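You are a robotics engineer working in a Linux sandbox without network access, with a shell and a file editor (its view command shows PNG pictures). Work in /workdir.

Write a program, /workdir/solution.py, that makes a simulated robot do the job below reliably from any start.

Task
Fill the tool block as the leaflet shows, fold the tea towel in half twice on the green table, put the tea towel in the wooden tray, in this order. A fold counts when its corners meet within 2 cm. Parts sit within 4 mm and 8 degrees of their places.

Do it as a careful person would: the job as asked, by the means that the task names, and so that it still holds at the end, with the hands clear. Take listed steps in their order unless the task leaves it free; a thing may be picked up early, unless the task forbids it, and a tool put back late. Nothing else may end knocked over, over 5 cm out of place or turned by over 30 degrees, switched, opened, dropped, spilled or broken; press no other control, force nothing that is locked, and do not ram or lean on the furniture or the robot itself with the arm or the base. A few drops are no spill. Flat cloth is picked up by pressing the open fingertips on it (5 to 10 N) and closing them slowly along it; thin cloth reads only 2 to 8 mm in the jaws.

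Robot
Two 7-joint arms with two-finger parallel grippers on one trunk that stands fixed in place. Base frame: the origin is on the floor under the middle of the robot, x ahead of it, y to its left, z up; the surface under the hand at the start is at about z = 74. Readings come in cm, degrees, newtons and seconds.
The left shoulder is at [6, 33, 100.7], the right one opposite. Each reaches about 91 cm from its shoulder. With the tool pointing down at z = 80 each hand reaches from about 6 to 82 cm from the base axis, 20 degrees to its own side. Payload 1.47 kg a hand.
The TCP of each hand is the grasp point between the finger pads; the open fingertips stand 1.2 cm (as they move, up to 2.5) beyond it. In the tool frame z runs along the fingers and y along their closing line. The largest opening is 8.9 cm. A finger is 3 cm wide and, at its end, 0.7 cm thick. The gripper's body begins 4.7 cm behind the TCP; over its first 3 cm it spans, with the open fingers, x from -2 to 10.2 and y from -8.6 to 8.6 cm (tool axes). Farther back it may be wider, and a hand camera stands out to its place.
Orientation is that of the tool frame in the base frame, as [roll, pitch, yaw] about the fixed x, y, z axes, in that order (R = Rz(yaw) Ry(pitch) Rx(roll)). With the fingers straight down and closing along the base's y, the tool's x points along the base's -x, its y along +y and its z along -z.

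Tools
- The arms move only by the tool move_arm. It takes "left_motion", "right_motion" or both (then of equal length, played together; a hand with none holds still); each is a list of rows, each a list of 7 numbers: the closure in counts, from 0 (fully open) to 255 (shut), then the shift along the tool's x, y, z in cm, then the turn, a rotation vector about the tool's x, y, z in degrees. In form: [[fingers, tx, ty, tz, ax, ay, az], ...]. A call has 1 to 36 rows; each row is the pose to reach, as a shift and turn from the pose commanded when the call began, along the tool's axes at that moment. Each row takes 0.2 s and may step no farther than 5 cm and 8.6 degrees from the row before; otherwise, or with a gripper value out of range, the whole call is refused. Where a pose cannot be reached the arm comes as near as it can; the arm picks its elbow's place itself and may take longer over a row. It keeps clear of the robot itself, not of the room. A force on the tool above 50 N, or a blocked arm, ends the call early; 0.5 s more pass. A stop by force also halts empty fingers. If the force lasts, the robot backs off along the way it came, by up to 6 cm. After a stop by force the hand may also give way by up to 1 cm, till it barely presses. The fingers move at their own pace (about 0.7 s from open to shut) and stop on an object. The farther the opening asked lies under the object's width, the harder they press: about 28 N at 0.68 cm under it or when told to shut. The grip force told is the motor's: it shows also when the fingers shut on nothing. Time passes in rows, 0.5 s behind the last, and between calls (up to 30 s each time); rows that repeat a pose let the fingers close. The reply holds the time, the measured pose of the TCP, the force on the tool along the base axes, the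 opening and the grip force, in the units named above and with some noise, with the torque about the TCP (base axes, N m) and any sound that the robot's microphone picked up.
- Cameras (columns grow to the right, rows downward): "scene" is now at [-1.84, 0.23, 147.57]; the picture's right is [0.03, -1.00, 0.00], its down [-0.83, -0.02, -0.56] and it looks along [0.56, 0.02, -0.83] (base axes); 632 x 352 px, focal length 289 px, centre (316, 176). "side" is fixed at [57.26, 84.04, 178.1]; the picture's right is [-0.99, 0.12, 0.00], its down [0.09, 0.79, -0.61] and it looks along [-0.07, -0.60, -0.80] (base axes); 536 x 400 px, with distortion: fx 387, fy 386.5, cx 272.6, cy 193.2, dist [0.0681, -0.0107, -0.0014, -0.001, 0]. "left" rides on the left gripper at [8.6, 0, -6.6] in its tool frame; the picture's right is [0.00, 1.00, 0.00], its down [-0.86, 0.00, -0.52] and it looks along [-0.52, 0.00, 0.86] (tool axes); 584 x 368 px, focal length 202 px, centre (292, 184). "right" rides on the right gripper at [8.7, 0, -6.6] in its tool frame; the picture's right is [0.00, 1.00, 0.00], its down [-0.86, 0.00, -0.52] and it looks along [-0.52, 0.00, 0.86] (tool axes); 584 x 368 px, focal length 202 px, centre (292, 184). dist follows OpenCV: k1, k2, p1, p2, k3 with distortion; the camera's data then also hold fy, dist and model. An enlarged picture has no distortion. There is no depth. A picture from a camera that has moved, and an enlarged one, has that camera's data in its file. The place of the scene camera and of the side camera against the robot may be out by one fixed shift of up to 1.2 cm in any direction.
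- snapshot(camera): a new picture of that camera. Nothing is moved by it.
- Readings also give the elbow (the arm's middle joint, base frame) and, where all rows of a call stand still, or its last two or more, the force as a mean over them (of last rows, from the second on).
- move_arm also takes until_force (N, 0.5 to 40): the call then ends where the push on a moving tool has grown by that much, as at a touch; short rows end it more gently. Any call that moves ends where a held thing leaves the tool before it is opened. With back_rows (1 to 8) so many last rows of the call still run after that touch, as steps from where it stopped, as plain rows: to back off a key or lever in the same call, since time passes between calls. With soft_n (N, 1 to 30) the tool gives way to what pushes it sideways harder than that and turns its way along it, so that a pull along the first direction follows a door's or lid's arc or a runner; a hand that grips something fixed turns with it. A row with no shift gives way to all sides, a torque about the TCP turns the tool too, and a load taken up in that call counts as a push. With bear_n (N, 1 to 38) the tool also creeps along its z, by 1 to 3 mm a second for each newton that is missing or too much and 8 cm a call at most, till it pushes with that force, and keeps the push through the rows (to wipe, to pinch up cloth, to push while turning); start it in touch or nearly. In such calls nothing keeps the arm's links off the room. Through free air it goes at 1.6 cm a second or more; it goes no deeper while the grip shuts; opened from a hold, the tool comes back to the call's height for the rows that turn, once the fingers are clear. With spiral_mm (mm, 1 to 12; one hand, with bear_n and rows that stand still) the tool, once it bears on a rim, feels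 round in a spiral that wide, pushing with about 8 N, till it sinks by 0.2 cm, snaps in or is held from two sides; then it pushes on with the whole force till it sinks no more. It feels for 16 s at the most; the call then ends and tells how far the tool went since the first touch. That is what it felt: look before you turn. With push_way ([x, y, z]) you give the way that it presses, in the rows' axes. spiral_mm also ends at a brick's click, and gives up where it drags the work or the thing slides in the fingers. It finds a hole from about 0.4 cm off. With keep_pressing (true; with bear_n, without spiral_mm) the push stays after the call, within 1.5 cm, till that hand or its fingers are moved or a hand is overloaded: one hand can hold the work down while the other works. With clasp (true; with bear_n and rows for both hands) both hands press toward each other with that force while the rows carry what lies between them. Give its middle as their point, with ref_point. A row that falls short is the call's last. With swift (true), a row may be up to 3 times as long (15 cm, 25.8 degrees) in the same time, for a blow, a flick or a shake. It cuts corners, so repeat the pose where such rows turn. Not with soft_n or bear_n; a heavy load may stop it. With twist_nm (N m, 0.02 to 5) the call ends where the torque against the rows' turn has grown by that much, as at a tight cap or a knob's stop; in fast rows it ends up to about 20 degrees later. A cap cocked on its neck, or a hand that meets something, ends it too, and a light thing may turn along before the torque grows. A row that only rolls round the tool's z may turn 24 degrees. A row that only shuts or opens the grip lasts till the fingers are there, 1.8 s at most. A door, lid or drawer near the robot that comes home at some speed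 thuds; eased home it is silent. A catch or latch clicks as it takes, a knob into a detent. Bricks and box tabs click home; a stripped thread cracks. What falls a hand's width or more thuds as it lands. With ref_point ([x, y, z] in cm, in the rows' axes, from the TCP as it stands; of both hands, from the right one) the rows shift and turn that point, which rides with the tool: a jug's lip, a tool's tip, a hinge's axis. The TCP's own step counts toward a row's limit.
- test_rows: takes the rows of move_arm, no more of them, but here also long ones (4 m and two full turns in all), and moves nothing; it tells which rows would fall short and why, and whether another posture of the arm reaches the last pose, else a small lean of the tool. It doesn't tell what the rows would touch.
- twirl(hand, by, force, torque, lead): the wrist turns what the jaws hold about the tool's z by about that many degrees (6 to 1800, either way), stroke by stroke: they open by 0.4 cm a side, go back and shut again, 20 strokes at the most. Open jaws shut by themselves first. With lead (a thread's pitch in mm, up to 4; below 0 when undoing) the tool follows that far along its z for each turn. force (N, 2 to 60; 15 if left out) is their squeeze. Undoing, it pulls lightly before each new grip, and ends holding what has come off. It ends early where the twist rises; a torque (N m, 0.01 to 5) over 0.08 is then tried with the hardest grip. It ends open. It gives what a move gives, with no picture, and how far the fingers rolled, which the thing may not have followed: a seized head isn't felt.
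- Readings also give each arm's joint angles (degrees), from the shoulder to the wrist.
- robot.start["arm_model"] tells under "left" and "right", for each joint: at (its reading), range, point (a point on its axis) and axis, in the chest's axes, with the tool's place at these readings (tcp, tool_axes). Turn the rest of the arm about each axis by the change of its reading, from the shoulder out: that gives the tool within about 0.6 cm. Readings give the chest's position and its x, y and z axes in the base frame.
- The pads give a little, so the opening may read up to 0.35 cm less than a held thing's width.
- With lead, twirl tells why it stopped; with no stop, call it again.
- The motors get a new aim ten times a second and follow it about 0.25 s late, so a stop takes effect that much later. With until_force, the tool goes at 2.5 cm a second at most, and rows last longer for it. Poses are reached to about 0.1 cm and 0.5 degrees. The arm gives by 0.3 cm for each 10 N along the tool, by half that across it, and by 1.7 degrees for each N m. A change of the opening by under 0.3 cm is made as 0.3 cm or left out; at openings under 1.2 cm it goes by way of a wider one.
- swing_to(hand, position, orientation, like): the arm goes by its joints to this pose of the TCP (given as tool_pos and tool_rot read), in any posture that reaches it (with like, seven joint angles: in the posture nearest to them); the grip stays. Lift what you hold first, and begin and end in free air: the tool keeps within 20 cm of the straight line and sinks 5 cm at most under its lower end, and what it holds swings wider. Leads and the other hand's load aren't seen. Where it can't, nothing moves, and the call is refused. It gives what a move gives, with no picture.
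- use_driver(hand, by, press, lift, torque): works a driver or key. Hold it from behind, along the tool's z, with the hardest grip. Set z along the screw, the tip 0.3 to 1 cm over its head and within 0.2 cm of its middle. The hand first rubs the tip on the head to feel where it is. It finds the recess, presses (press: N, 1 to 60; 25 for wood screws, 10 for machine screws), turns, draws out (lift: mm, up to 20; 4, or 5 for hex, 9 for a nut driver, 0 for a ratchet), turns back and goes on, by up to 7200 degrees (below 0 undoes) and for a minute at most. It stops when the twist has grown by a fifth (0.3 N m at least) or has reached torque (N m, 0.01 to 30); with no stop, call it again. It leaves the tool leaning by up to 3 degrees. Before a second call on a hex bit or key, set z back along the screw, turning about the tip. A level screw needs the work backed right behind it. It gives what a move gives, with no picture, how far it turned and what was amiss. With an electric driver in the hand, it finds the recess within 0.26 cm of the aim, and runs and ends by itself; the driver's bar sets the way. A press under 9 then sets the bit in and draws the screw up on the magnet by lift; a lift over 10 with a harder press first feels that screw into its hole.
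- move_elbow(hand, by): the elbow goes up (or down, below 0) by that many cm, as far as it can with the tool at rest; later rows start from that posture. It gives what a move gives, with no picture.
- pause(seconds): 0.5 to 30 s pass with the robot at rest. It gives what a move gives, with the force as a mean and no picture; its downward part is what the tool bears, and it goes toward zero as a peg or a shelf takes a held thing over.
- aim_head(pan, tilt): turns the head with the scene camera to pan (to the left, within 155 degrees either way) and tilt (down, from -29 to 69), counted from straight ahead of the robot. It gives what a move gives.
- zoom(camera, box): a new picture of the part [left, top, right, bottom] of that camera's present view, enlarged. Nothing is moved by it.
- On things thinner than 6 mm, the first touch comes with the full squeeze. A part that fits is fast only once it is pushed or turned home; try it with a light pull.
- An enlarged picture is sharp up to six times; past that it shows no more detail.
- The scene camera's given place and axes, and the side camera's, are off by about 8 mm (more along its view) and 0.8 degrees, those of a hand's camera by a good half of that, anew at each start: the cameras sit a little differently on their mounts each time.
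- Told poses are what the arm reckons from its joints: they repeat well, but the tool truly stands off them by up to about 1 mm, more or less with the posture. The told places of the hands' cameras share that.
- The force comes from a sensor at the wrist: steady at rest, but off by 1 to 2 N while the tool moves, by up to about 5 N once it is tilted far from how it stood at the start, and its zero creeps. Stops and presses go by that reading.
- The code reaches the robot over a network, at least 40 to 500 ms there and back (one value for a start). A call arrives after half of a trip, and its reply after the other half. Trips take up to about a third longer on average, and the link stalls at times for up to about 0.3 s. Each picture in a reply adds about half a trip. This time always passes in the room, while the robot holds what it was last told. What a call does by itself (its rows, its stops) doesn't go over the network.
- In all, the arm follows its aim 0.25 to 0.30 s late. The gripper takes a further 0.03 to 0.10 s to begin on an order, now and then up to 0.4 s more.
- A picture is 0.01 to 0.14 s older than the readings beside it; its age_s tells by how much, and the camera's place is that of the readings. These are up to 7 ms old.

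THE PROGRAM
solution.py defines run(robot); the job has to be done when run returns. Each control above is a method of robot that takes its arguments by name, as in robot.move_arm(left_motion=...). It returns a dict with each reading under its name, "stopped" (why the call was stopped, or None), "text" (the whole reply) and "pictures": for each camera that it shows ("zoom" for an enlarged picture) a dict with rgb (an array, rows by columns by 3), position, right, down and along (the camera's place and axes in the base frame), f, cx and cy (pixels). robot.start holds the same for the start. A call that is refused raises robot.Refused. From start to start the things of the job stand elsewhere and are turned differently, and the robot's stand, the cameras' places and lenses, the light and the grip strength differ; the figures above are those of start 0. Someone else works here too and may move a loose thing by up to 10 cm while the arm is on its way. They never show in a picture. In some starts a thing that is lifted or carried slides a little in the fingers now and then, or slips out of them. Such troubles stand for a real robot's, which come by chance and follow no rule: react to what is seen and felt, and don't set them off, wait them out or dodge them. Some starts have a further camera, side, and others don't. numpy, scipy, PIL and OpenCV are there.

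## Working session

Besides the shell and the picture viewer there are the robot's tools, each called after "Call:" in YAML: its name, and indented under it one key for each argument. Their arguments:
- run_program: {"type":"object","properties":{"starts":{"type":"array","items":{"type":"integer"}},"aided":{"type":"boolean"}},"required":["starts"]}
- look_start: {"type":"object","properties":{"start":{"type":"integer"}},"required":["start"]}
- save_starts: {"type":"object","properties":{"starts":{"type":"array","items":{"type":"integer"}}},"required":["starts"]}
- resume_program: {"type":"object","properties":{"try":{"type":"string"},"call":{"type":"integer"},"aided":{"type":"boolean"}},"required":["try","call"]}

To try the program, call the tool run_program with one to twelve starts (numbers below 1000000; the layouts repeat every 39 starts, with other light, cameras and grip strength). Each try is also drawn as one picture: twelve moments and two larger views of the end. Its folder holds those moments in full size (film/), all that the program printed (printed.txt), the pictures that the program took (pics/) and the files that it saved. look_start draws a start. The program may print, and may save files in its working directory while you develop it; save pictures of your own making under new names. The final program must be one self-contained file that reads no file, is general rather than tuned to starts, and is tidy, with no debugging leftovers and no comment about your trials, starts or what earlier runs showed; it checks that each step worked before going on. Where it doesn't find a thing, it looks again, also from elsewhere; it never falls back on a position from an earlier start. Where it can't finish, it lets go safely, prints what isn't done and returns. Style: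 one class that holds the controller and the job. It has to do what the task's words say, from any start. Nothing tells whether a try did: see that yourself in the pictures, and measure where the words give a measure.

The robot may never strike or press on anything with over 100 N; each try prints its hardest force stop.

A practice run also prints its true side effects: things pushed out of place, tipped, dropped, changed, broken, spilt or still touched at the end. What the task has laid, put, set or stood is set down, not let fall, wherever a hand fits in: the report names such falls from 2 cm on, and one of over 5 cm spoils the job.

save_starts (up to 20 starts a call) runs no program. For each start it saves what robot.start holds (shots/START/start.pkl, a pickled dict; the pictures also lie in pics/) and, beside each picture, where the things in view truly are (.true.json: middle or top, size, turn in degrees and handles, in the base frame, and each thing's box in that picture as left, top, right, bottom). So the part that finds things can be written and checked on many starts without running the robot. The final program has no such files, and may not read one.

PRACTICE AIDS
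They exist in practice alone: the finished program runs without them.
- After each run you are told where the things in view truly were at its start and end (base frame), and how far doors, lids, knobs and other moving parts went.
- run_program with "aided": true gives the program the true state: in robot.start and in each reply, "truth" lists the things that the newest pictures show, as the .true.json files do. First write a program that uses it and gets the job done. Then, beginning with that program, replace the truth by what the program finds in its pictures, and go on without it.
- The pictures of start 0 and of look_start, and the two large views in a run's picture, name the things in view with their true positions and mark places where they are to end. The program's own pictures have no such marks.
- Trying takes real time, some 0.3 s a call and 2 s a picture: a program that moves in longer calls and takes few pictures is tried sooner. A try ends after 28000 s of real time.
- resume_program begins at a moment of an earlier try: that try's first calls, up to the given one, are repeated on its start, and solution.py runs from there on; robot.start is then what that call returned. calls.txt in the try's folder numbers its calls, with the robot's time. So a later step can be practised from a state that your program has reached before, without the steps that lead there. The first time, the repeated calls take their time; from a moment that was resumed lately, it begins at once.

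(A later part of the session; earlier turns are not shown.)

```bash
cd /workdir && cat src/a_head.py src/d_arm.py src/z_tail.py
```

```text
"""Fill the tool block, fold the tea towel twice and lay it in the wooden tray.

Lengths are in cm and angles in degrees (joint angles in radians). Places are in the base frame,
unless they are said to be in the hand's frame or in a thing's own. A hand pose is a pair
(position, rotation matrix); the pose of a thing that stands on the table is (x, y, yaw).
"""
from collections import Counter
from functools import lru_cache, partial
from itertools import compress, cycle, islice, product
from types import SimpleNamespace as Record

import cv2
import numpy as np
from scipy import ndimage
from scipy.optimize import least_squares
from scipy.spatial.transform import Rotation

X, Y, Z = np.eye(3)
DOWN = np.diag([-1.0, 1.0, -1.0])
HANDS = ("left", "right")
OTHER = {"left": "right", "right": "left"}
FULL_OPENING = 8.9
LIFT = 2.5
LINK_RADIUS = 7.0
STRETCHED = np.radians(36)
TABLE = 74.0
TABLE_SIZE = (78.0, 118.0)

# The leaflet: each part goes into the hole with the ring of its own colour. First the tools,
# handle down and flat heads in line with the row, then the vials, cap up.
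TOOLS = {"red": "spade", "blue": "rake", "yellow": "tamper", "purple": "brush", "pink": "dibber"}
VIALS = {"grey": "gravel vial", "orange": "sand vial", "black": "charcoal vial",
         "white": "chalk vial", "brown": "bark vial"}
NAMES = {**TOOLS, **VIALS}
FLAT_HEADS = ("red", "blue", "purple")
TOOL = Record(radius=0.75, outline=0.77, length=15.2, handle=8.4, hole_depth=3.2, ring=1.385, row=2.65,
              grip=5.8, gap=0.13, slide=3.5, hover=5.0, release=1.3)
VIAL = Record(radius=1.5, length=6.0, filling=1.33, cap_radius=1.37, cap=1.2, hole_depth=1.6, ring=2.09, row=-1.75,
              grip=3.4, gap=0.45, slide=1.9, hover=5.5, release=0.55)
KIND = {**dict.fromkeys(TOOLS, TOOL), **dict.fromkeys(VIALS, VIAL)}
BLOCK_SIZE = np.array([24.0, 9.2, 4.0])
HOLES = {colour: np.array([4.7 * (i % 5 - 2), kind.row, BLOCK_SIZE[2]])
         for i, (colour, kind) in enumerate(KIND.items())}
LEAFLET_SIZE = np.array([19.3, 42.0, 26.5])
TRAY_SIZE = np.array([26.0, 20.0, 2.8])
TRAY_FLOOR = 0.5
TOWEL_SIZE = np.array([40.3, 28.1])
FOLDED_SIZES = np.array([TOWEL_SIZE, (40.3, 14.4), (20.3, 14.6)])

# Cloth is pinched by an edge. The inner fingertip pins it, so far in (bite), while the outer one
# comes along the table and turns the edge up. For each number of folds: the press (N) that keeps
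# all layers from sliding, and how high the inner fingertip then stands on them.
PINCH = Record(bite=4.0, opening=5.5, inset=6.0, slack=1.0, release=4.2, press=(7, 7, 20), step=(0.0, 0.21, 0.33))

# Places from which a hand looks over the table: x, y, height above the table and yaw.
VIEWPOINTS = (("left", 42, 32, 28, 10), ("right", 38, -28, 32, -5), ("left", 56, 8, 26, -5),
              ("right", 56, -18, 26, 0), ("left", 36, 4, 34, -10), ("left", 56, 46, 26, 25),
              ("right", 54, -36, 26, -30), ("right", 66, -8, 24, 5), ("left", 40, 20, 24, 90),
              ("right", 42, -8, 24, -90), ("left", 44, 40, 24, 170), ("right", 44, -20, 24, -170))

# Colours, with the table's green as the white balance: hue (None for greys) and its tolerance,
# range of saturation, range of log brightness against the table nearby.
COLOURS = {
    "green": (-131, 30, (0.13, 0.6), (-1.2, 0.6)),
    "red": (-5, 15, (0.44, 3.0), (-1.8, 0.7)),
    "blue": (126, 22, (0.28, 3.0), (-1.8, 0.8)),
    "yellow": (-79, 9, (0.50, 3.0), (-1.0, 0.9)),
    "purple": (62, 19, (0.28, 3.0), (-1.8, 0.8)),
    "pink": (25, 15, (0.22, 0.9), (-0.9, 1.0)),
    "orange": (-61, 10, (0.50, 1.8), (-0.6, 0.8)),
    "brown": (-36, 18, (0.16, 0.9), (-1.4, 0.15)),
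    "grey": (None, 0, (-1, 0.11), (-0.17, 0.47)),
    "white": (None, 0, (-1, 0.11), (0.47, 2.0)),
    "black": (None, 0, (-1, 0.16), (-4.0, -0.17)),
    "wood": (-55, 14, (0.24, 0.9), (-1.3, 0.7)),
    "paper": (None, 0, (-1, 0.15), (0.0, 2.0)),
    "stripe": (-6, 26, (0.08, 1.0), (-0.6, 1.0)),
}
NEUTRAL = np.array([0.19, 0.22], np.float32)

# Views from above share one grid over everything within reach: rows along x, columns along y.
CELL = 0.25
GRID = np.stack(np.meshgrid(np.arange(15, 115, CELL), np.arange(-85, 75, CELL), indexing="ij"), axis=-1)


# ------------------------------------------------------------------------------ arms and grasps

def arm_chain(start, hand):
    model, chest = start["arm_model"][hand], np.array(start["chest position"])
    axes = unit(model["axis"])
    cross = np.array([np.cross(np.eye(3), axis) for axis in axes])
    return Record(rest=np.radians(model["at"]), limits=np.radians(model["range"]), axes=axes, cross=cross,
                  cross2=cross @ cross, points=model["point"] + chest, tcp=model["tcp"] + chest,
                  tool=np.transpose(model["tool_axes"]), side=1 if hand == "left" else -1)


def forward(arm, joints):
    """For each row of joint angles: the TCP, the hand's axes, and each joint's place and axis."""
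    change = (joints - arm.rest)[..., None, None]
    turns = np.eye(3) + np.sin(change) * arm.cross + (1 - np.cos(change)) * arm.cross2
    rotation, shift, points, axes = np.tile(np.eye(3), (len(joints), 1, 1)), 0, [], []
    for k in range(7):
        points.append(rotation @ arm.points[k] + shift)
        axes.append(rotation @ arm.axes[k])
        rotation = rotation @ turns[:, k]
        shift = points[-1] - rotation @ arm.points[k]
    return rotation @ arm.tcp + shift, rotation @ arm.tool, np.stack(points, 1), np.stack(axes, 1)


def jacobian(tcp, points, axes):
    """How each joint moves the hand: shift (in units of 30 cm) and turn."""
    return np.concatenate([np.cross(axes, tcp[:, None] - points) / 30, axes], axis=2)


def inverse(arm, joints, pose, rounds):
    """Each row of joint angles brought to the pose by the least change, and whether it got there."""
    free = np.ones_like(joints)
    for _ in range(rounds):
        tcp, rotation, points, axes = forward(arm, joints)
        spin = Rotation.from_matrix(pose[1] @ rotation.transpose(0, 2, 1)).as_rotvec()
        error = np.hstack([(pose[0] - tcp) / 30, spin])
        slopes = jacobian(tcp, points, axes) * free[..., None]
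        step = slopes @ np.linalg.solve(slopes.transpose(0, 2, 1) @ slopes + 1e-4 * np.eye(6), error[..., None])
        wanted = joints + step[..., 0] * 0.4 / np.maximum(abs(step).max(axis=1), 0.4)
        joints = np.clip(wanted, *arm.limits.T)
        free *= joints == wanted
    return joints, np.linalg.norm(error, axis=1) < 0.01


def ease(arm, path):
    """How well a joint path keeps off the joints' limits, stretched poses and a low elbow."""
    tcp, _, points, axes = forward(arm, path)
    room = np.degrees(np.minimum(path - arm.limits[:, 0], arm.limits[:, 1] - path).min())
    weakest = np.linalg.svd(jacobian(tcp, points, axes), compute_uv=False).min()
    return min(room, 25) / 2 + 150 * min(weakest, 0.3) + (points[:, 3, 2] - points[:, 0, 2]).min()


def follow(arm, joints, poses):
    """The joint paths along the poses, from those rows of joint angles that can follow them."""
    paths = joints[:, None]
    for pose in dense(poses, 3, 6)[1:]:
        joints, good = inverse(arm, paths[:, -1], pose, 5)
        good &= abs(joints - paths[:, -1]).max(axis=1) < 0.9
        good &= joints[:, 3] > np.minimum(STRETCHED, paths[:, -1, 3] - 0.01)
        paths = np.concatenate([paths, joints[:, None]], axis=1)[good]
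        if not len(paths):
            break
    return paths


def postures(arm, poses):
    """Joint paths along the poses, elbow up, from many first postures."""
    way = -arm.side * np.radians(heading(poses[0][0] - arm.points[0]))
    seeds = np.array([(way - swivel, -0.3, swivel, 1.8, wrist, 1.3, roll) for swivel, wrist, roll in
                      product(np.radians(np.arange(-90, 91, 30)), (-0.8, 0.8), (-2.2, 0, 2.2))])
    joints, good = inverse(arm, seeds, poses[0], 25)
    good &= joints[:, 3] > STRETCHED
    return follow(arm, joints[good], poses) if good.any() else []


def link_points(arm, joints):
    """Points along the arm from the shoulder to the wrist, for each row of joint angles."""
    _, rotation, points, axes = forward(arm, joints)
    forearm = points[:, 4] + axes[:, 4] * ((points[:, 3] - points[:, 4]) * axes[:, 4]).sum(axis=1, keepdims=True)
    wrist = [points[:, 6] - back * rotation[:, :, 2] for back in (9.7, 5.0)]
    corners = [points[:, 1], points[:, 2], points[:, 3], forearm, points[:, 4], *wrist]
    return np.concatenate([np.linspace(a, b, n + 1, axis=1)[:, 1:] for a, b, n in
                           zip(corners, corners[1:], (4, 1, 1, 6, 2, 1))], axis=1)


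def dense(poses, step, degrees):
    return [poses[0]] + [pose for a, b in zip(poses, poses[1:]) for pose in between(a, b, step, degrees)]


def clearance(clouds, bodies, enough=3.0):
    """The least distance from the bodies of point clouds, an array of (clouds, points, 3)."""
    middles = clouds.mean(axis=1)
    sizes = np.linalg.norm(clouds - middles[:, None], axis=2).max(axis=1)
    centres, extents = np.array([body.centre for body in bodies]), [body.extent for body in bodies]
    gaps = (np.linalg.norm(middles[:, None] - centres, axis=2) - sizes[:, None]).min(axis=0) - extents
    for body in compress(bodies, gaps < enough):
        near = distance_to(body, middles) - sizes < enough
        if near.any():
            enough = min(enough, distance_to(body, clouds[near]).min())
    return enough


def hand_clearance(poses, width, bodies, load=None):
    """How clear of the bodies the hand stays on its way through the poses, with a load if given."""
    pieces = hand_pieces(round(width, 1))
    groups = [np.vstack([pieces[k] for k in group]) for group in ((0, 1, 2, 6, 7, 8), (3, 4, 5, 9, 10, 11), (12, 13), (14, 15, 16))]
    if load is not None:
        groups.append(part_points(load.colour, load.foot, load.axis))
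    positions, axes = map(np.array, zip(*dense(poses, 1.0, 4)))
    least = 3.0
    for points in groups:
        least = clearance(positions[:, None] + points @ axes.transpose(0, 2, 1), bodies, least)
    return least


def part_points(colour, foot, axis):
    kind = KIND[colour]
    rim = arc_outline(foot, frame_along(axis), kind.radius, np.arange(0, 360, 45))[0]
    return np.vstack([rim + s * axis for s in np.linspace(0, kind.length, 12)])


def grip_width(colour, own_axis):
    """How wide a part is between the fingers, given its axis in the hand's frame."""
    return KIND[colour].length if abs(own_axis[1]) > 0.7 else 2 * KIND[colour].radius


def load_of(colour, pose, foot, axis):
    """A part as the hand at this pose holds it.

    Its foot and axis are in the hand's frame. At lean the hand holds it upright, which is of use
    only if it can_stand; with the axes level the hand holds it as it lay, pointing along x.
    """
    width = grip_width(colour, axis @ pose[1])
    endwise = width == KIND[colour].length
    own = unit(axis @ pose[1] * (Y if endwise else X + Z))
    lean = float(np.degrees(np.arctan2(-own[0], -own[2])))
    return Record(colour=colour, width=width, axis=own, foot=(foot - pose[0]) @ pose[1] * (X + Z) - own * Y * width / 2,
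                  lean=lean, can_stand=not endwise and -25 < lean < 60, level=turn(Z, -heading(axis)) @ pose[1])


def pose_for(load, foot, axes):
    """The hand's pose that has the load's foot at this place."""
    return foot - axes @ load.foot, axes


def grasp_pose(colour, foot, axis, yaw, lean):
    """The hand's pose that takes a part: a standing one by its upper half, a lying one from the table up."""
    kind, axes = KIND[colour], hand_axes(yaw, lean)
    width = grip_width(colour, axis @ axes)
    tip = foot + axis * (width / 2 if width == kind.length else kind.grip)
    if axis[2] < 0.7:
        tip[2] = TABLE + kind.gap + 1.6 * abs(np.sin(np.radians(lean)))
    return tip_pose(tip, axes, width)


def grasp_angles(colour, axis, outward):
    """The (yaw, lean) pairs that can take a part, likeliest first; outward is its heading from the shoulder."""
    if axis[2] > 0.7:
        pairs = product((0, -20, 20, -40, 40, -65, 65, -90, 90, -135, 135, 180), (0, 15, 30, 40, 48))
        return [(outward + aside, lean) for aside, lean in sorted(pairs, key=lambda p: abs(p[0]) + 1.5 * p[1])]
    pairs = [(0, -47), (0, -52), (0, -42), (0, -35), (0, 0), (0, -20), (180, 0)]
    if KIND[colour] is VIAL:
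        pairs += [(0, 25), (0, 45), (180, 25), (180, 45), *product((90, -90), (0, 25, 45))]
    return [(heading(axis) + aside, lean) for aside, lean in pairs]


def tip_pose(tip, axes, opening=0.0):
    """The hand's pose that has the middle between its fingertips at this place."""
    return tip - axes[:, 2] * fingertip(opening), axes


def pinch_pose(edge, opening, step):
    """The hand's pose at an edge of the cloth, with its inner fingertip so much higher than the outer."""
    gap = max(opening, 1.2)
    tilt = np.clip(np.arcsin(step / (gap + 0.7)), 0, 0.26)
    tip = edge.spot - edge.inward * gap / 2 + Z * (gap / 2 + 0.7) * np.sin(tilt)
    return tip_pose(tip, turn(np.cross(edge.inward, Z), np.degrees(tilt)) @ edge.axes, gap)


def cloth_edge(side, point, inward):
    """An edge for the arm of this side to pinch: the inner fingertip's spot, and the hand's axes."""
    return Record(spot=point + PINCH.bite * inward, inward=inward, axes=hand_axes(heading(inward) - 90 * side))


def fold_way(start, end, height, drop, axes):
    """The arch on which pinched cloth is laid over from start to end, both on the table."""
    arch = ((0.05, 3), (0.25, 0.75 * height), (0.5, height), (0.72, 0.8 * height), (0.92, drop + 2), (1, drop))
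    return [tip_pose(start + (end - start) * share + up * Z, axes) for share, up in arch]


def stroke_way(pose, inward, reach, drop, tilt):
    """The way on which the open fingers stroke a turned-up edge flat, the leading one raised by a tilt."""
    start = pose[0] + pose[1][:, 2] * fingertip(PINCH.release) - drop * Z
    raised, axes = start + Z * (PINCH.release / 2 + 0.7) * np.sin(np.radians(tilt)), turn(np.cross(inward, Z), tilt) @ pose[1]
    return [tip_pose(start + 0.5 * inward, pose[1], PINCH.release),
            *(tip_pose(raised + way * inward, axes, PINCH.release) for way in (2.5, reach))]


def tray_way(edge, depth, tray):
    """The way on which the folded towel is drawn by its closed edge round and into the tray."""
    middle, onward = place(tray, (0, 0, 0)), turn(Z, wrap(tray[2], 180)) @ -Y
    spin = wrap(heading(onward) - heading(-edge.inward))
    bend, gate = min(abs(spin) / 60, 1), middle - onward * np.clip((middle - edge.spot) @ onward, 4.5, 12)
    guides = np.array([edge.spot, edge.spot - 9 * bend * edge.inward, gate - 14 * bend * onward, gate])
    way = []
    for t in np.linspace(0, 1, 10):
        point = np.array([(1 - t) ** 3, 3 * t * (1 - t) ** 2, 3 * t ** 2 * (1 - t), t ** 3]) @ guides
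        way.append(tip_pose(point + Z * min(2.5 + 9 * t, 6), turn(Z, t * spin) @ edge.axes))
    end = middle + onward * (depth / 2 - PINCH.bite + 0.7)
    return way + [tip_pose(point, way[-1][1]) for point in (end - 8 * onward + 6 * Z, end - 2 * onward + 4.5 * Z, end + 2.5 * Z)]


def free_routes(start, goal, width, bodies, load=None):
    """Ways between two poses, low and short ones first.

    They keep the hand well clear of the bodies, except on its way straight up and straight down.
    """
    def room(*poses):
        return hand_clearance(poses, width, bodies, load)

    leaving, arriving = (min(0.3, room(pose) - 0.15) for pose in (start, goal))
    if norm(start[0] - goal[0]) < 2.5 and room(start, goal) > min(leaving, arriving):
        yield [goal]
    lowest, inward = min(start[0][2], goal[0][2]), unit((35 - start[0][0], -start[0][1], 0))
    choices = product((0, 2, 4, 6.5, 9, 12, 16, 20, 25), ((0, 0), (7, 0), (15, 0), (0, 6)))
    for rise, (back, away) in sorted(choices, key=lambda c: c[0] + 0.8 * c[1][0] + 3 * c[1][1]):
        first, last = (shifted(pose, max(lowest + rise - pose[0][2], 0) * Z) for pose in (start, goal))
        first = shifted(first, away * inward)
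        middle = shifted(between(first, last, 1, 1, 2)[0], -back * X)
        if room(first, middle, last) > 1.2 and room(start, first) > leaving and room(last, goal) > arriving:
            yield [first, middle, last, goal]


def split_route(route, distance):
    """A route from its first pose on, in two parts; the second begins so far from its end."""
    for k in range(1, len(route)):
        for pose in between(route[k - 1], route[k], 1, 180):
            if norm(pose[0] - route[-1][0]) < distance:
                return [*route[1:k], pose], route[k:]
    return route[1:], []


def viewpoints():
    """The round of viewpoints without end, each time a little different."""
    chance = np.random.default_rng(0)
    yield from VIEWPOINTS
    for hand, *view in cycle(VIEWPOINTS):
        yield hand, *(view + chance.uniform(-1, 1, 4) * (6, 8, 4, 30))


def perch(pose):
    """A place in free air near the robot, from which the arm can change its posture."""
    return np.clip(pose[0], (36, -36, TABLE + 30), (50, 42, TABLE + 30)), pose[1]


def run(robot):
    Job(robot).run()
```

```bash
cd /workdir && sed -n 1,470p src/e_job.py
```

```text
# -------------------------------------------------------------------------------------- the job

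class Job:
    """The controller of both arms, what they have seen on the table, and the steps of the job.

    A step that finds that it didn't work raises RuntimeError; the job then looks and tries anew.
    """

    def __init__(self, robot):
        self.robot, self.reading = robot, robot.start
        self.arms = {hand: arm_chain(robot.start, hand) for hand in HANDS}
        self.opening = {hand: self.width(hand) for hand in HANDS}
        self.lens = {hand: (robot.start["pictures"][hand]["position"] - self.pose(hand)[0]) @ self.pose(hand)[1]
                     for hand in HANDS}
        self.mount = {hand: np.zeros(6) for hand in HANDS}
        self.balance = dict.fromkeys(HANDS)
        self.load = dict.fromkeys(HANDS)
        self.seen = {}
        self.seated, self.offered = set(), set()  # parts in their holes, and those that have been over them
        self.failures = Counter()
        self.viewpoints, self.leads = viewpoints(), []  # where to look from; the leads come first
        self.unfound = set()
        self.hindered = set()
        self.troubles = (RuntimeError, robot.Refused, LookupError, ValueError, cv2.error)

    # ---------------------------------------------------------------------- readings and motion

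    def pose(self, hand):
        axes = Rotation.from_euler("xyz", self.reading[f"{hand}_tool_rot"], degrees=True).as_matrix()
        return np.array(self.reading[f"{hand}_tool_pos"]), axes

    def joints(self, hand):
        return np.radians([self.reading[f"{hand}_joint angles"]])

    def width(self, hand):
        return self.reading[f"{hand}_width"]

    def send(self, paths, **options):
        """One call of move_arm, with a row for each pose of the hands' paths."""
        motions = {}
        for hand, path in paths.items():
            position, axes = self.pose(hand)
            openings = np.broadcast_to(self.opening[hand], len(path))
            motions[f"{hand}_motion"] = [
                [round(255 * (1 - min(opening / FULL_OPENING, 1))), *((p - position) @ axes).tolist(),
                 *np.degrees(turn_between(axes, r) @ axes).tolist()] for (p, r), opening in zip(path, openings)]
            self.opening[hand] = float(openings[-1])
        self.reading = self.robot.move_arm(**motions, **options)
        self.check_loads()
        return self.reading["stopped"]

    def check_loads(self):
        """Notices by the opening when a load is gone, or has slid so far that it hangs by its cap or stem."""
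        for hand, load in self.load.items():
            if load and self.width(hand) < 0.25:
                self.load[hand] = None
                self.lose(load.colour, self.pose(hand)[0])
                raise RuntimeError(f"the {NAMES[load.colour]} slipped out of the fingers")
            if load and not load.hangs and self.width(hand) < load.gripped - 0.17:
                load.foot, load.hangs = load.foot - KIND[load.colour].slide * load.axis, True
                raise RuntimeError(f"the {NAMES[load.colour]} has slid far in the fingers")

    def move(self, hand, poses, step=4.0, **options):
        """Goes through the poses in straight lines; gives the reason if it was stopped."""
        path = [self.pose(hand)]
        for pose in poses:
            if norm(pose[0] - path[-1][0]) > 0.02 or norm(turn_between(path[-1][1], pose[1])) > 0.002:
                path += between(path[-1], pose, step, 6.5) + [pose]
        for first in range(1, len(path), 22):
            rows = path[first:first + 22]
            if self.send({hand: rows + rows[-1:]}, **options):
                return self.reading["stopped"]
        return None

    def glide(self, ways, step, **options):
        """Takes the hands through their poses together without a halt; gives the reason if it was stopped."""
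        paths = {hand: [self.pose(hand)] for hand in ways}
        for poses in zip(*ways.values()):
            count = max(len(between(paths[hand][-1], pose, step, 6.5)) for hand, pose in zip(ways, poses))
            for hand, pose in zip(ways, poses):
                paths[hand] += between(paths[hand][-1], pose, step, 6.5, count)
        for first in range(1, max(map(len, paths.values())), 35):
            rows = {hand: path[first:first + 35] for hand, path in paths.items()}
            if self.send({hand: path + path[-1:] for hand, path in rows.items()}, **options):
                return self.reading["stopped"]
        return None

    def go(self, hand, poses, step=4.0, **options):
        """A move that has to get there."""
        stopped = self.move(hand, poses, step, **options)
        position, axes = self.pose(hand)
        if stopped or norm(position - poses[-1][0]) > 0.7 or norm(turn_between(axes, poses[-1][1])) > 0.05:
            if not options:
                self.hindered.add(hand)
            raise RuntimeError(f"the {hand} hand didn't get through ({stopped or 'it fell short'})")

    def set_opening(self, hand, opening):
        if abs(opening - self.opening[hand]) > 0.01:
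            self.opening[hand] = opening
            self.send({hand: [self.pose(hand)]})

    def obstacles(self, hand, without=()):
        """What this hand has to keep clear of."""
        bodies = [solid((60, 0, TABLE - 20), np.eye(3), (200, 200, 20), -0.3)]
        if "near edge" in self.seen:
            bodies.append(solid((self.where("near edge") + TABLE_SIZE[0] + 20, 0, 120), np.eye(3), (20, 200, 80)))
        if "right edge" in self.seen:
            bodies.append(solid((60, self.where("right edge") - 20, 120), np.eye(3), (200, 20, 80), 1.0))
        for name, size, margin in (("block", BLOCK_SIZE, 0.0), ("tray", TRAY_SIZE, 1.0)):
            if name in self.seen and name not in without:
                pose = self.where(name)
                bodies.append(solid(place(pose, Z * size[2] / 2), turn(Z, pose[2]), size / 2, margin))
        if "leaflet" in self.seen:
            pose, (depth, width, height) = self.where("leaflet"), LEAFLET_SIZE
            for side in (-1, 1):
                axes = turn(Z, pose[2]) @ turn(Y, -side * np.degrees(np.arctan2(depth / 2, height)))
                half = (0.1, width / 2 + 0.7, np.hypot(depth / 2, height) / 2)
                bodies.append(solid(place(pose, (side * depth / 4, 0, height / 2)), axes, half, 0.7))
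        for colour in KIND.keys() - set(without):
            if colour in self.seated:
                bodies += part_solids(colour, self.seat(colour), turn(Z, self.where("block")[2]))
            elif colour in self.seen:
                foot, axis = self.where(colour)
                bodies += part_solids(colour, foot, frame_along(axis), 0.1)
        if "other arm" in without:
            return bodies
        other = OTHER[hand]
        position, axes = self.pose(other)
        bodies.append(solid(position + axes @ (3, 0, -8), axes, (8, 8.6, 10.5), 2.0))
        links = link_points(self.arms[other], self.joints(other))[0]
        return bodies + [solid(point, np.eye(3), (0, 0, 0), LINK_RADIUS + 2) for point in links[2:]]

    def path_is_safe(self, hand, path, bodies):
        """Whether the arm's links stay clear along a joint path, or at least come little nearer."""
        links = link_points(self.arms[hand], path)
        needed = min(LINK_RADIUS, clearance(links[:1], bodies, LINK_RADIUS) - 0.3)
        return clearance(links, bodies, LINK_RADIUS) >= needed

    def good_postures(self, hand, poses, bodies):
        """Joint angles at the first pose from which the arm can follow the others, best first."""
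        arm = self.arms[hand]

        def merit(path):
            return ease(arm, path) - 2 * abs(path[0] - self.joints(hand)).max()

        for path in sorted(postures(arm, poses), key=merit, reverse=True):
            if clearance(link_points(arm, path), bodies, LINK_RADIUS + 1) > LINK_RADIUS + 0.7:
                yield path[0]

    def can_follow(self, hand, poses, without=()):
        bodies = self.obstacles(hand, [*without, "other arm"])
        return next(self.good_postures(hand, poses, bodies), None) is not None

    def route_to(self, hand, goal, then, bodies):
        """A clear route to the goal that lets the arm go on through then, and the ease of it all."""
        start = self.pose(hand)
        for route in islice(free_routes(start, goal, self.width(hand), bodies, self.load[hand]), 6):
            for path in follow(self.arms[hand], self.joints(hand), [start, *route]):
                for onward in follow(self.arms[hand], path[-1:], [goal, *then]):
                    if self.path_is_safe(hand, np.vstack([path, onward]), bodies):
                        return route, ease(self.arms[hand], onward)
        return None, -np.inf

    def travel(self, hand, goal, then=(), watch=None):
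        """Takes the hand to the goal through free air, in a posture that can go on through then.

        watch is called while the hand is still well short of the goal.
        """
        bodies = self.obstacles(hand)
        route, merit = self.route_to(hand, goal, then, bodies)
        if route and merit < 45 and not self.load[hand]:
            best = max((ease(self.arms[hand], path) for path in postures(self.arms[hand], [goal, *then])), default=0)
            wanting = merit < best - 15
        else:
            wanting = route is None
        if wanting or hand in self.hindered:
            self.hindered.discard(hand)
            self.change_posture(hand, goal, then, bodies)
            route = self.route_to(hand, goal, then, bodies)[0]
        if route is None:
            self.back_off(hand)
            raise RuntimeError(f"the {hand} hand has no clear way")
        step = 3.0 if self.load[hand] else 4.5
        if watch:
            first, route = split_route([self.pose(hand), *route], 15)
            self.go(hand, first, step)
            watch()
        self.go(hand, route, step)

    def back_off(self, hand):
        """Draws a hand that is down among the things gently back along its fingers."""
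        position, axes = self.pose(hand)
        if position[2] < TABLE + 20:
            self.move(hand, [(position - 4 * axes[:, 2] + Z, axes)], 0.5, until_force=6)

    def change_posture(self, hand, goal, then, bodies):
        """Brings the arm, high above the table, into a posture that suits the goal, if need be by way of a plain one."""
        start = self.pose(hand)
        for spot in (perch(start), shifted(start, max(TABLE + 24 - start[0][2], 0) * Z)):
            route = self.route_to(hand, spot, (), bodies)[0]
            if route:
                self.go(hand, route, 4.5)
                if not self.swing_for(hand, goal, then, bodies):
                    self.swing_for(hand, (np.array([46, 20 * self.arms[hand].side, TABLE + 30]), DOWN), (), bodies)
                    self.swing_for(hand, goal, then, bodies)
                return

    def swing_for(self, hand, goal, then, bodies):
        """Swings the arm to a perch from which it can go to the goal and on; tells whether it found a safe way."""
        arm, width, load = self.arms[hand], self.width(hand), self.load[hand]
        for shift in ((0, 0, 0), (3, 12 * arm.side, 0), (9, 0, -5)):
            rest = shifted(perch(goal), shift)
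            for route in islice(free_routes(rest, goal, width, bodies, load), 3):
                for posture in self.good_postures(hand, [rest, *route, *then], bodies):
                    line = np.linspace(self.joints(hand)[0], posture, 25)
                    poses = list(zip(*forward(arm, line)[:2]))
                    if self.path_is_safe(hand, line, bodies) and hand_clearance(poses, width, bodies, load) > 2:
                        self.swing(hand, rest, posture)
                        return True
        return False

    def swing(self, hand, pose, posture):
        angles = Rotation.from_matrix(pose[1]).as_euler("xyz", degrees=True)
        self.reading = self.robot.swing_to(hand=hand, position=pose[0].tolist(), orientation=angles.tolist(),
                                           like=np.degrees(posture).tolist())
        if self.reading["stopped"]:
            raise RuntimeError(f"the {hand} arm was stopped in its swing ({self.reading['stopped']})")

    def park(self, hand):
        side = self.arms[hand].side
        spot = np.array([34.0, 48.0 if side > 0 else -36.0, TABLE + 30])
        if norm(self.pose(hand)[0] - spot) > 1:
            self.travel(hand, (spot, hand_axes(30 * side)))

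    # ----------------------------------------------------------------------------------- looking

    def eye(self, hand):
        position, axes = self.pose(hand)
        return position + axes @ self.lens[hand]

    def calibrate(self, hand):
        """Finds how the hand's camera really sits, from the open fingers in its picture."""
        self.set_opening(hand, FULL_OPENING)
        for box in ([117, 130, 467, 350], [92, 110, 492, 362], [0, 0, 584, 368]):
            raw = self.robot.zoom(camera=hand, box=box)["pictures"]["zoom"]
            pic = develop(raw, self.eye(hand), np.zeros(6), self.balance[hand])
            mount = fit_mount(pic, self.pose(hand), self.width(hand))
            if mount is not None:
                self.mount[hand] = mount
                return True
        return False

    def picture(self, hand, raw=None):
        """A picture of the hand's camera, with the robot and the leaflet marked as not free."""
        raw = raw or self.robot.snapshot(camera=hand)["pictures"][hand]
        pic = develop(raw, self.eye(hand), self.mount[hand], self.balance[hand])
        self.balance[hand] = pic.balance
        for seen_hand in HANDS:
            position, axes = self.pose(seen_hand)
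            pieces = hand_pieces(round(self.width(seen_hand), 1))
            for piece in pieces[:-3] if seen_hand == hand else pieces:
                pic.free *= 1 - silhouette(pic, position + piece @ axes.T, 0.1 if seen_hand == hand else 1.0)
        links = link_points(self.arms[OTHER[hand]], self.joints(OTHER[hand]))[0]
        for ends in zip(links, links[1:]):
            pic.free *= 1 - silhouette(pic, np.array(ends), LINK_RADIUS)
        return pic

    def where(self, name):
        return self.seen[name].place

    def seat(self, colour):
        """Where the part's foot stands when it is home in its hole."""
        return place(self.where("block"), HOLES[colour] - KIND[colour].hole_depth * Z)

    def remember(self, name, found, doubt, moved=False):
        """Keeps a sighting, unless an earlier one, still believed, was much surer."""
        if found is not None and (moved or name not in self.seen or doubt < 1.3 * self.seen[name].doubt):
            self.seen[name] = Record(place=found, doubt=doubt)

    def lose(self, name, spot):
        """Notes that a thing has to be looked for, first from around this spot."""
        if name in self.seen:
            self.seen[name].doubt = np.inf
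        hand = "left" if spot[1] > -8 else "right"
        outward = heading(spot - self.arms[hand].points[0])
        for back, height, aside in ((3, 21, 0), (3, 17, 55), (3, 17, -55), (14, 20, 0), (-9, 20, 0), (4, 19, 160)):
            x, y = spot[:2] - back * turn(Z, outward)[:2, 0]
            self.leads.append((hand, x, y, height, outward + aside * self.arms[hand].side))

    def without_parts(self, pic, hand):
        """The picture with the seated parts and the hand's load marked as not free."""
        clouds = [part_points(colour, self.seat(colour), Z) for colour in self.seated]
        if self.load[hand]:
            (position, axes), load = self.pose(hand), self.load[hand]
            clouds.append(position + part_points(load.colour, load.foot, load.axis) @ axes.T)
        return covered(pic, clouds, 0.1)

    def note_block(self, pic, hand):
        """Finds the block where it was, else anywhere in the picture; tells whether it did."""
        pose, moved = None, False
        if "block" in self.seen:
            pose = fit_block(self.without_parts(pic, hand), self.where("block"))
        if pose is None:
            pose = search_block(pic, partial(self.before_leaflet, pic))
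            pose = None if pose is None else fit_block(pic, pose)
            moved = pose is not None and "block" in self.seen and norm((pose - self.where("block"))[:2]) > 2
        if pose is None:
            return False
        self.remember("block", pose, max(norm(place(pose, Z) - pic.origin), 28), moved)
        return True

    def before_leaflet(self, pic, points):
        """Which points on the table the leaflet doesn't hide in this picture."""
        points = np.asarray(points)[..., :2]
        if "leaflet" not in self.seen or not points.size:
            return np.ones(points.shape[:-1], bool)
        pose = self.where("leaflet")
        hidden = silhouette(pic, place(pose, leaflet_points()), 0.5).astype(np.float32)
        pixels = project(pic, np.concatenate([points, np.full_like(points[..., :1], TABLE + 2)], axis=-1))
        return (sample(hidden, pixels) < 0.5) | ((points - pose[:2]) @ turn(Z, pose[2])[:2, 0] < -LEAFLET_SIZE[0] / 2)

    def open_table(self, points, margin=0.5, things=("block", "tray", "leaflet", "towel")):
        """Which points lie on the table, clear of these things."""
        points = np.asarray(points)
        good = np.ones(points.shape[:-1], bool)
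        for axis, name in enumerate(("near edge", "right edge")):
            if name in self.seen:
                good &= abs(points[..., axis] - self.where(name) - TABLE_SIZE[axis] / 2) < TABLE_SIZE[axis] / 2 - margin + 2
        sizes = {"block": BLOCK_SIZE, "tray": TRAY_SIZE, "leaflet": LEAFLET_SIZE, "towel": TOWEL_SIZE}
        for name in self.seen.keys() & things:
            good &= ~within_footprint(self.where(name)[:3], sizes[name], points, margin)
        return good

    def note_furniture(self, pic, hand):
        for name, edge in zip(("near edge", "right edge"), find_table(pic)):
            if edge is not None and (name not in self.seen or edge < self.where(name)):
                self.remember(name, edge, 1)
        if "near edge" in self.seen:
            pose, score = find_leaflet(pic, self.where("near edge"))
            self.remember("leaflet", pose, 1.5 / max(score, 0.01) ** 3, score > 0.65)
        self.note_block(pic, hand)
        self.note_tray(pic)
        self.remember("towel", *find_towel(pic, lambda points: self.before_leaflet(pic, points)
                                           & self.open_table(points, 0, ("block", "leaflet"))))

    def note_tray(self, pic):
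        """Finds the tray where it was, or else where it has been moved to."""
        rough = search_tray(pic, self.where("block") if "block" in self.seen else None)
        pose, score = fit_tray(pic, self.where("tray"), 0) if "tray" in self.seen else (None, 0)
        moved = False
        if rough is not None or pose is not None:
            other, other_score = fit_tray(pic, pose, 12) if rough is None else fit_tray(pic, rough, 2)
            if other_score > max(1.3 * score + 0.06, 0.22):
                pose, score, moved = other, other_score, True
        if score > 0.22:
            self.remember("tray", pose, norm(place(pose, Z) - pic.origin) / score, moved)

    def loose_parts(self):
        return [colour for colour in KIND if colour not in self.seated
                and all(not load or load.colour != colour for load in self.load.values())]

    def note_parts(self, pic, expected=None):
        """Takes over what the picture shows of the loose parts; tells whether it found the expected one.

        Once a part has given trouble, it may also lie on the towel or, if it is a vial, on its side.
        """
        loose = self.loose_parts()
        strays = {colour for colour in loose if self.failures[colour]}

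        def allowed(points):
            things = ["block", "tray", "leaflet"] + ([] if strays else ["towel"])
            return self.open_table(points, -0.3, things) & self.before_leaflet(pic, points)

        ground = sum(colour_map(pic, name) for name in ("green", "paper", "stripe")[:3 if strays else 1])
        found = find_vials(pic, allowed, ground, bool(strays & VIALS.keys())) if VIALS.keys() & loose else {}
        found.update({colour: find_tool(pic, colour, allowed) for colour in TOOLS.keys() & loose})
        if expected and not found.get(expected):
            found[expected] = find_again(pic, expected, *self.where(expected))
        for colour in loose:
            if colour in self.seen and shows_bare_table(pic, colour, *self.where(colour)):
                if not found.get(colour):
                    self.lose(colour, self.where(colour)[0])
                del self.seen[colour]
            if found.get(colour):
                self.remember(colour, found[colour], max(norm(found[colour][0] - pic.origin), 25), colour == expected)
            elif colour in self.offered & self.missing():
                home = find_again(pic, colour, self.seat(colour), Z)
                if home and norm(home[0] - self.seat(colour)) < 0.5:
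                    self.seated.add(colour)
        return bool(found.get(expected))

    def missing(self):
        wanted = ["near edge", "right edge", "leaflet", "block", "tray", "towel", *self.loose_parts()]
        return {name for name in wanted if name not in self.seen or self.seen[name].doubt == np.inf}

    def look_from(self, hand, x, y, height, yaw):
        """A picture from this viewpoint, or from as near it as the hand can get."""
        if abs(self.pose(OTHER[hand])[0][1] - y) < 36:
            self.park(OTHER[hand])
        self.rise(hand)
        spot, bodies = np.array([x, y, TABLE + height]), self.obstacles(hand)
        inward = unit((np.array([35, 10 * self.arms[hand].side, 0]) - spot) * (X + Y))
        goals = ((spot + back * inward + back * Z / 2, hand_axes(yaw)) for back in range(0, 25, 4))
        goal = next((goal for goal in goals if hand_clearance([goal], 3.0, bodies, self.load[hand]) > 1.5
                     and self.can_follow(hand, [goal])), None)
        if goal is None:
            raise RuntimeError(f"the {hand} hand has no room there")
        self.set_opening(hand, 0.0)
        self.travel(hand, goal)
        return self.picture(hand)

    def survey(self, least=0):
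        """Looks from one place after another, so many at the least, till what went missing is found."""
        for count in range(len(self.leads) + len(VIEWPOINTS)):
            if count >= least and self.missing() <= self.unfound:
                break
            if count == 6:
                self.failures.update(self.missing())
            hand, *view = self.leads.pop(0) if self.leads else next(self.viewpoints)
            try:
                pic = self.look_from(hand, *view)
            except self.troubles as trouble:
                print(f"Leaving out a viewpoint: {trouble}.")
                continue
            self.note_furniture(pic, hand)
            self.note_parts(pic)
        self.leads, self.unfound = [], self.missing()

    # ------------------------------------------------------------------------- planning for parts

    def ways_to_hole(self, load):
        """Ways to seat the load: the hand's poses above the hole, at home, drawn back and off."""
        if not load.can_stand:
            return
        kind, row = KIND[load.colour], wrap(self.where("block")[2] - 90, 180)
        bodies = self.obstacles("left", [load.colour, "other arm"])
        for aside in (0, 180) if load.colour in FLAT_HEADS else (0, -10, 10, -20, 20, 180):
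            home = pose_for(load, self.seat(load.colour), hand_axes(row + aside, load.lean))
            way = [shifted(home, (kind.hole_depth + 4.5) * Z), home, shifted(home, -6 * home[1][:, 2])]
            if (hand_clearance(way[:2], load.width, bodies) > 0.05
                    and hand_clearance(way[1:], load.width + kind.release, bodies) > -0.1):
                yield way + [(way[-1][0] - 4 * X + 3 * Z, hand_axes(row + aside, min(load.lean, 10)))]

    def free_spots(self, origin, bodies):
        """Roomy spots on the table within the left hand's easy reach, those near the origin first."""
        spots = np.c_[GRID[::8, ::8].reshape(-1, 2), np.full(GRID[::8, ::8].size // 2, TABLE)]
        reach = np.linalg.norm((spots - self.arms["left"].points[0])[:, :2], axis=1)
        way = np.linalg.norm((spots - origin)[:, :2], axis=1)
        room = np.min([distance_to(body, spots + 2 * Z) for body in bodies], axis=0)
        good = self.open_table(spots, 3.5) & (reach > 28) & (reach < 69) & (spots[:, 1] > -10) & (way > 4) & (room > 3.5)
        return spots[good][np.argsort((way - 4 * np.minimum(room, 7))[good])][:60:3]

    def ways_aside(self, hand, load, origin):
        """Ways to set the load down where it is taken more easily; a vial upright, if this grasp allows it."""
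        def upright(next_load):
            return [[]] if next_load.can_stand else []

        kind, bodies = KIND[load.colour], self.obstacles(hand, [load.colour, "other arm"])[1:]
        for spot in self.free_spots(origin, bodies):
            if kind is VIAL and load.can_stand:
                outward = heading(spot - self.arms[hand].points[0])
                choices = [(spot, Z, [hand_axes(outward + aside, load.lean) for aside in (0, -30, 30, -70, 70)])]
            else:
                turns = [turn(Z, yaw) for yaw in ((90,) if kind is TOOL else (90, 180, -120))]
                choices = [(spot + kind.radius * Z - 0.4 * kind.length * t @ X, t @ X, [t @ load.level]) for t in turns]
            for foot, axis, turns in choices:
                onward = upright if kind is VIAL and not load.can_stand else self.ways_to_hole
                if (not self.open_table([foot, foot + kind.length * axis], 1.5).all()
```

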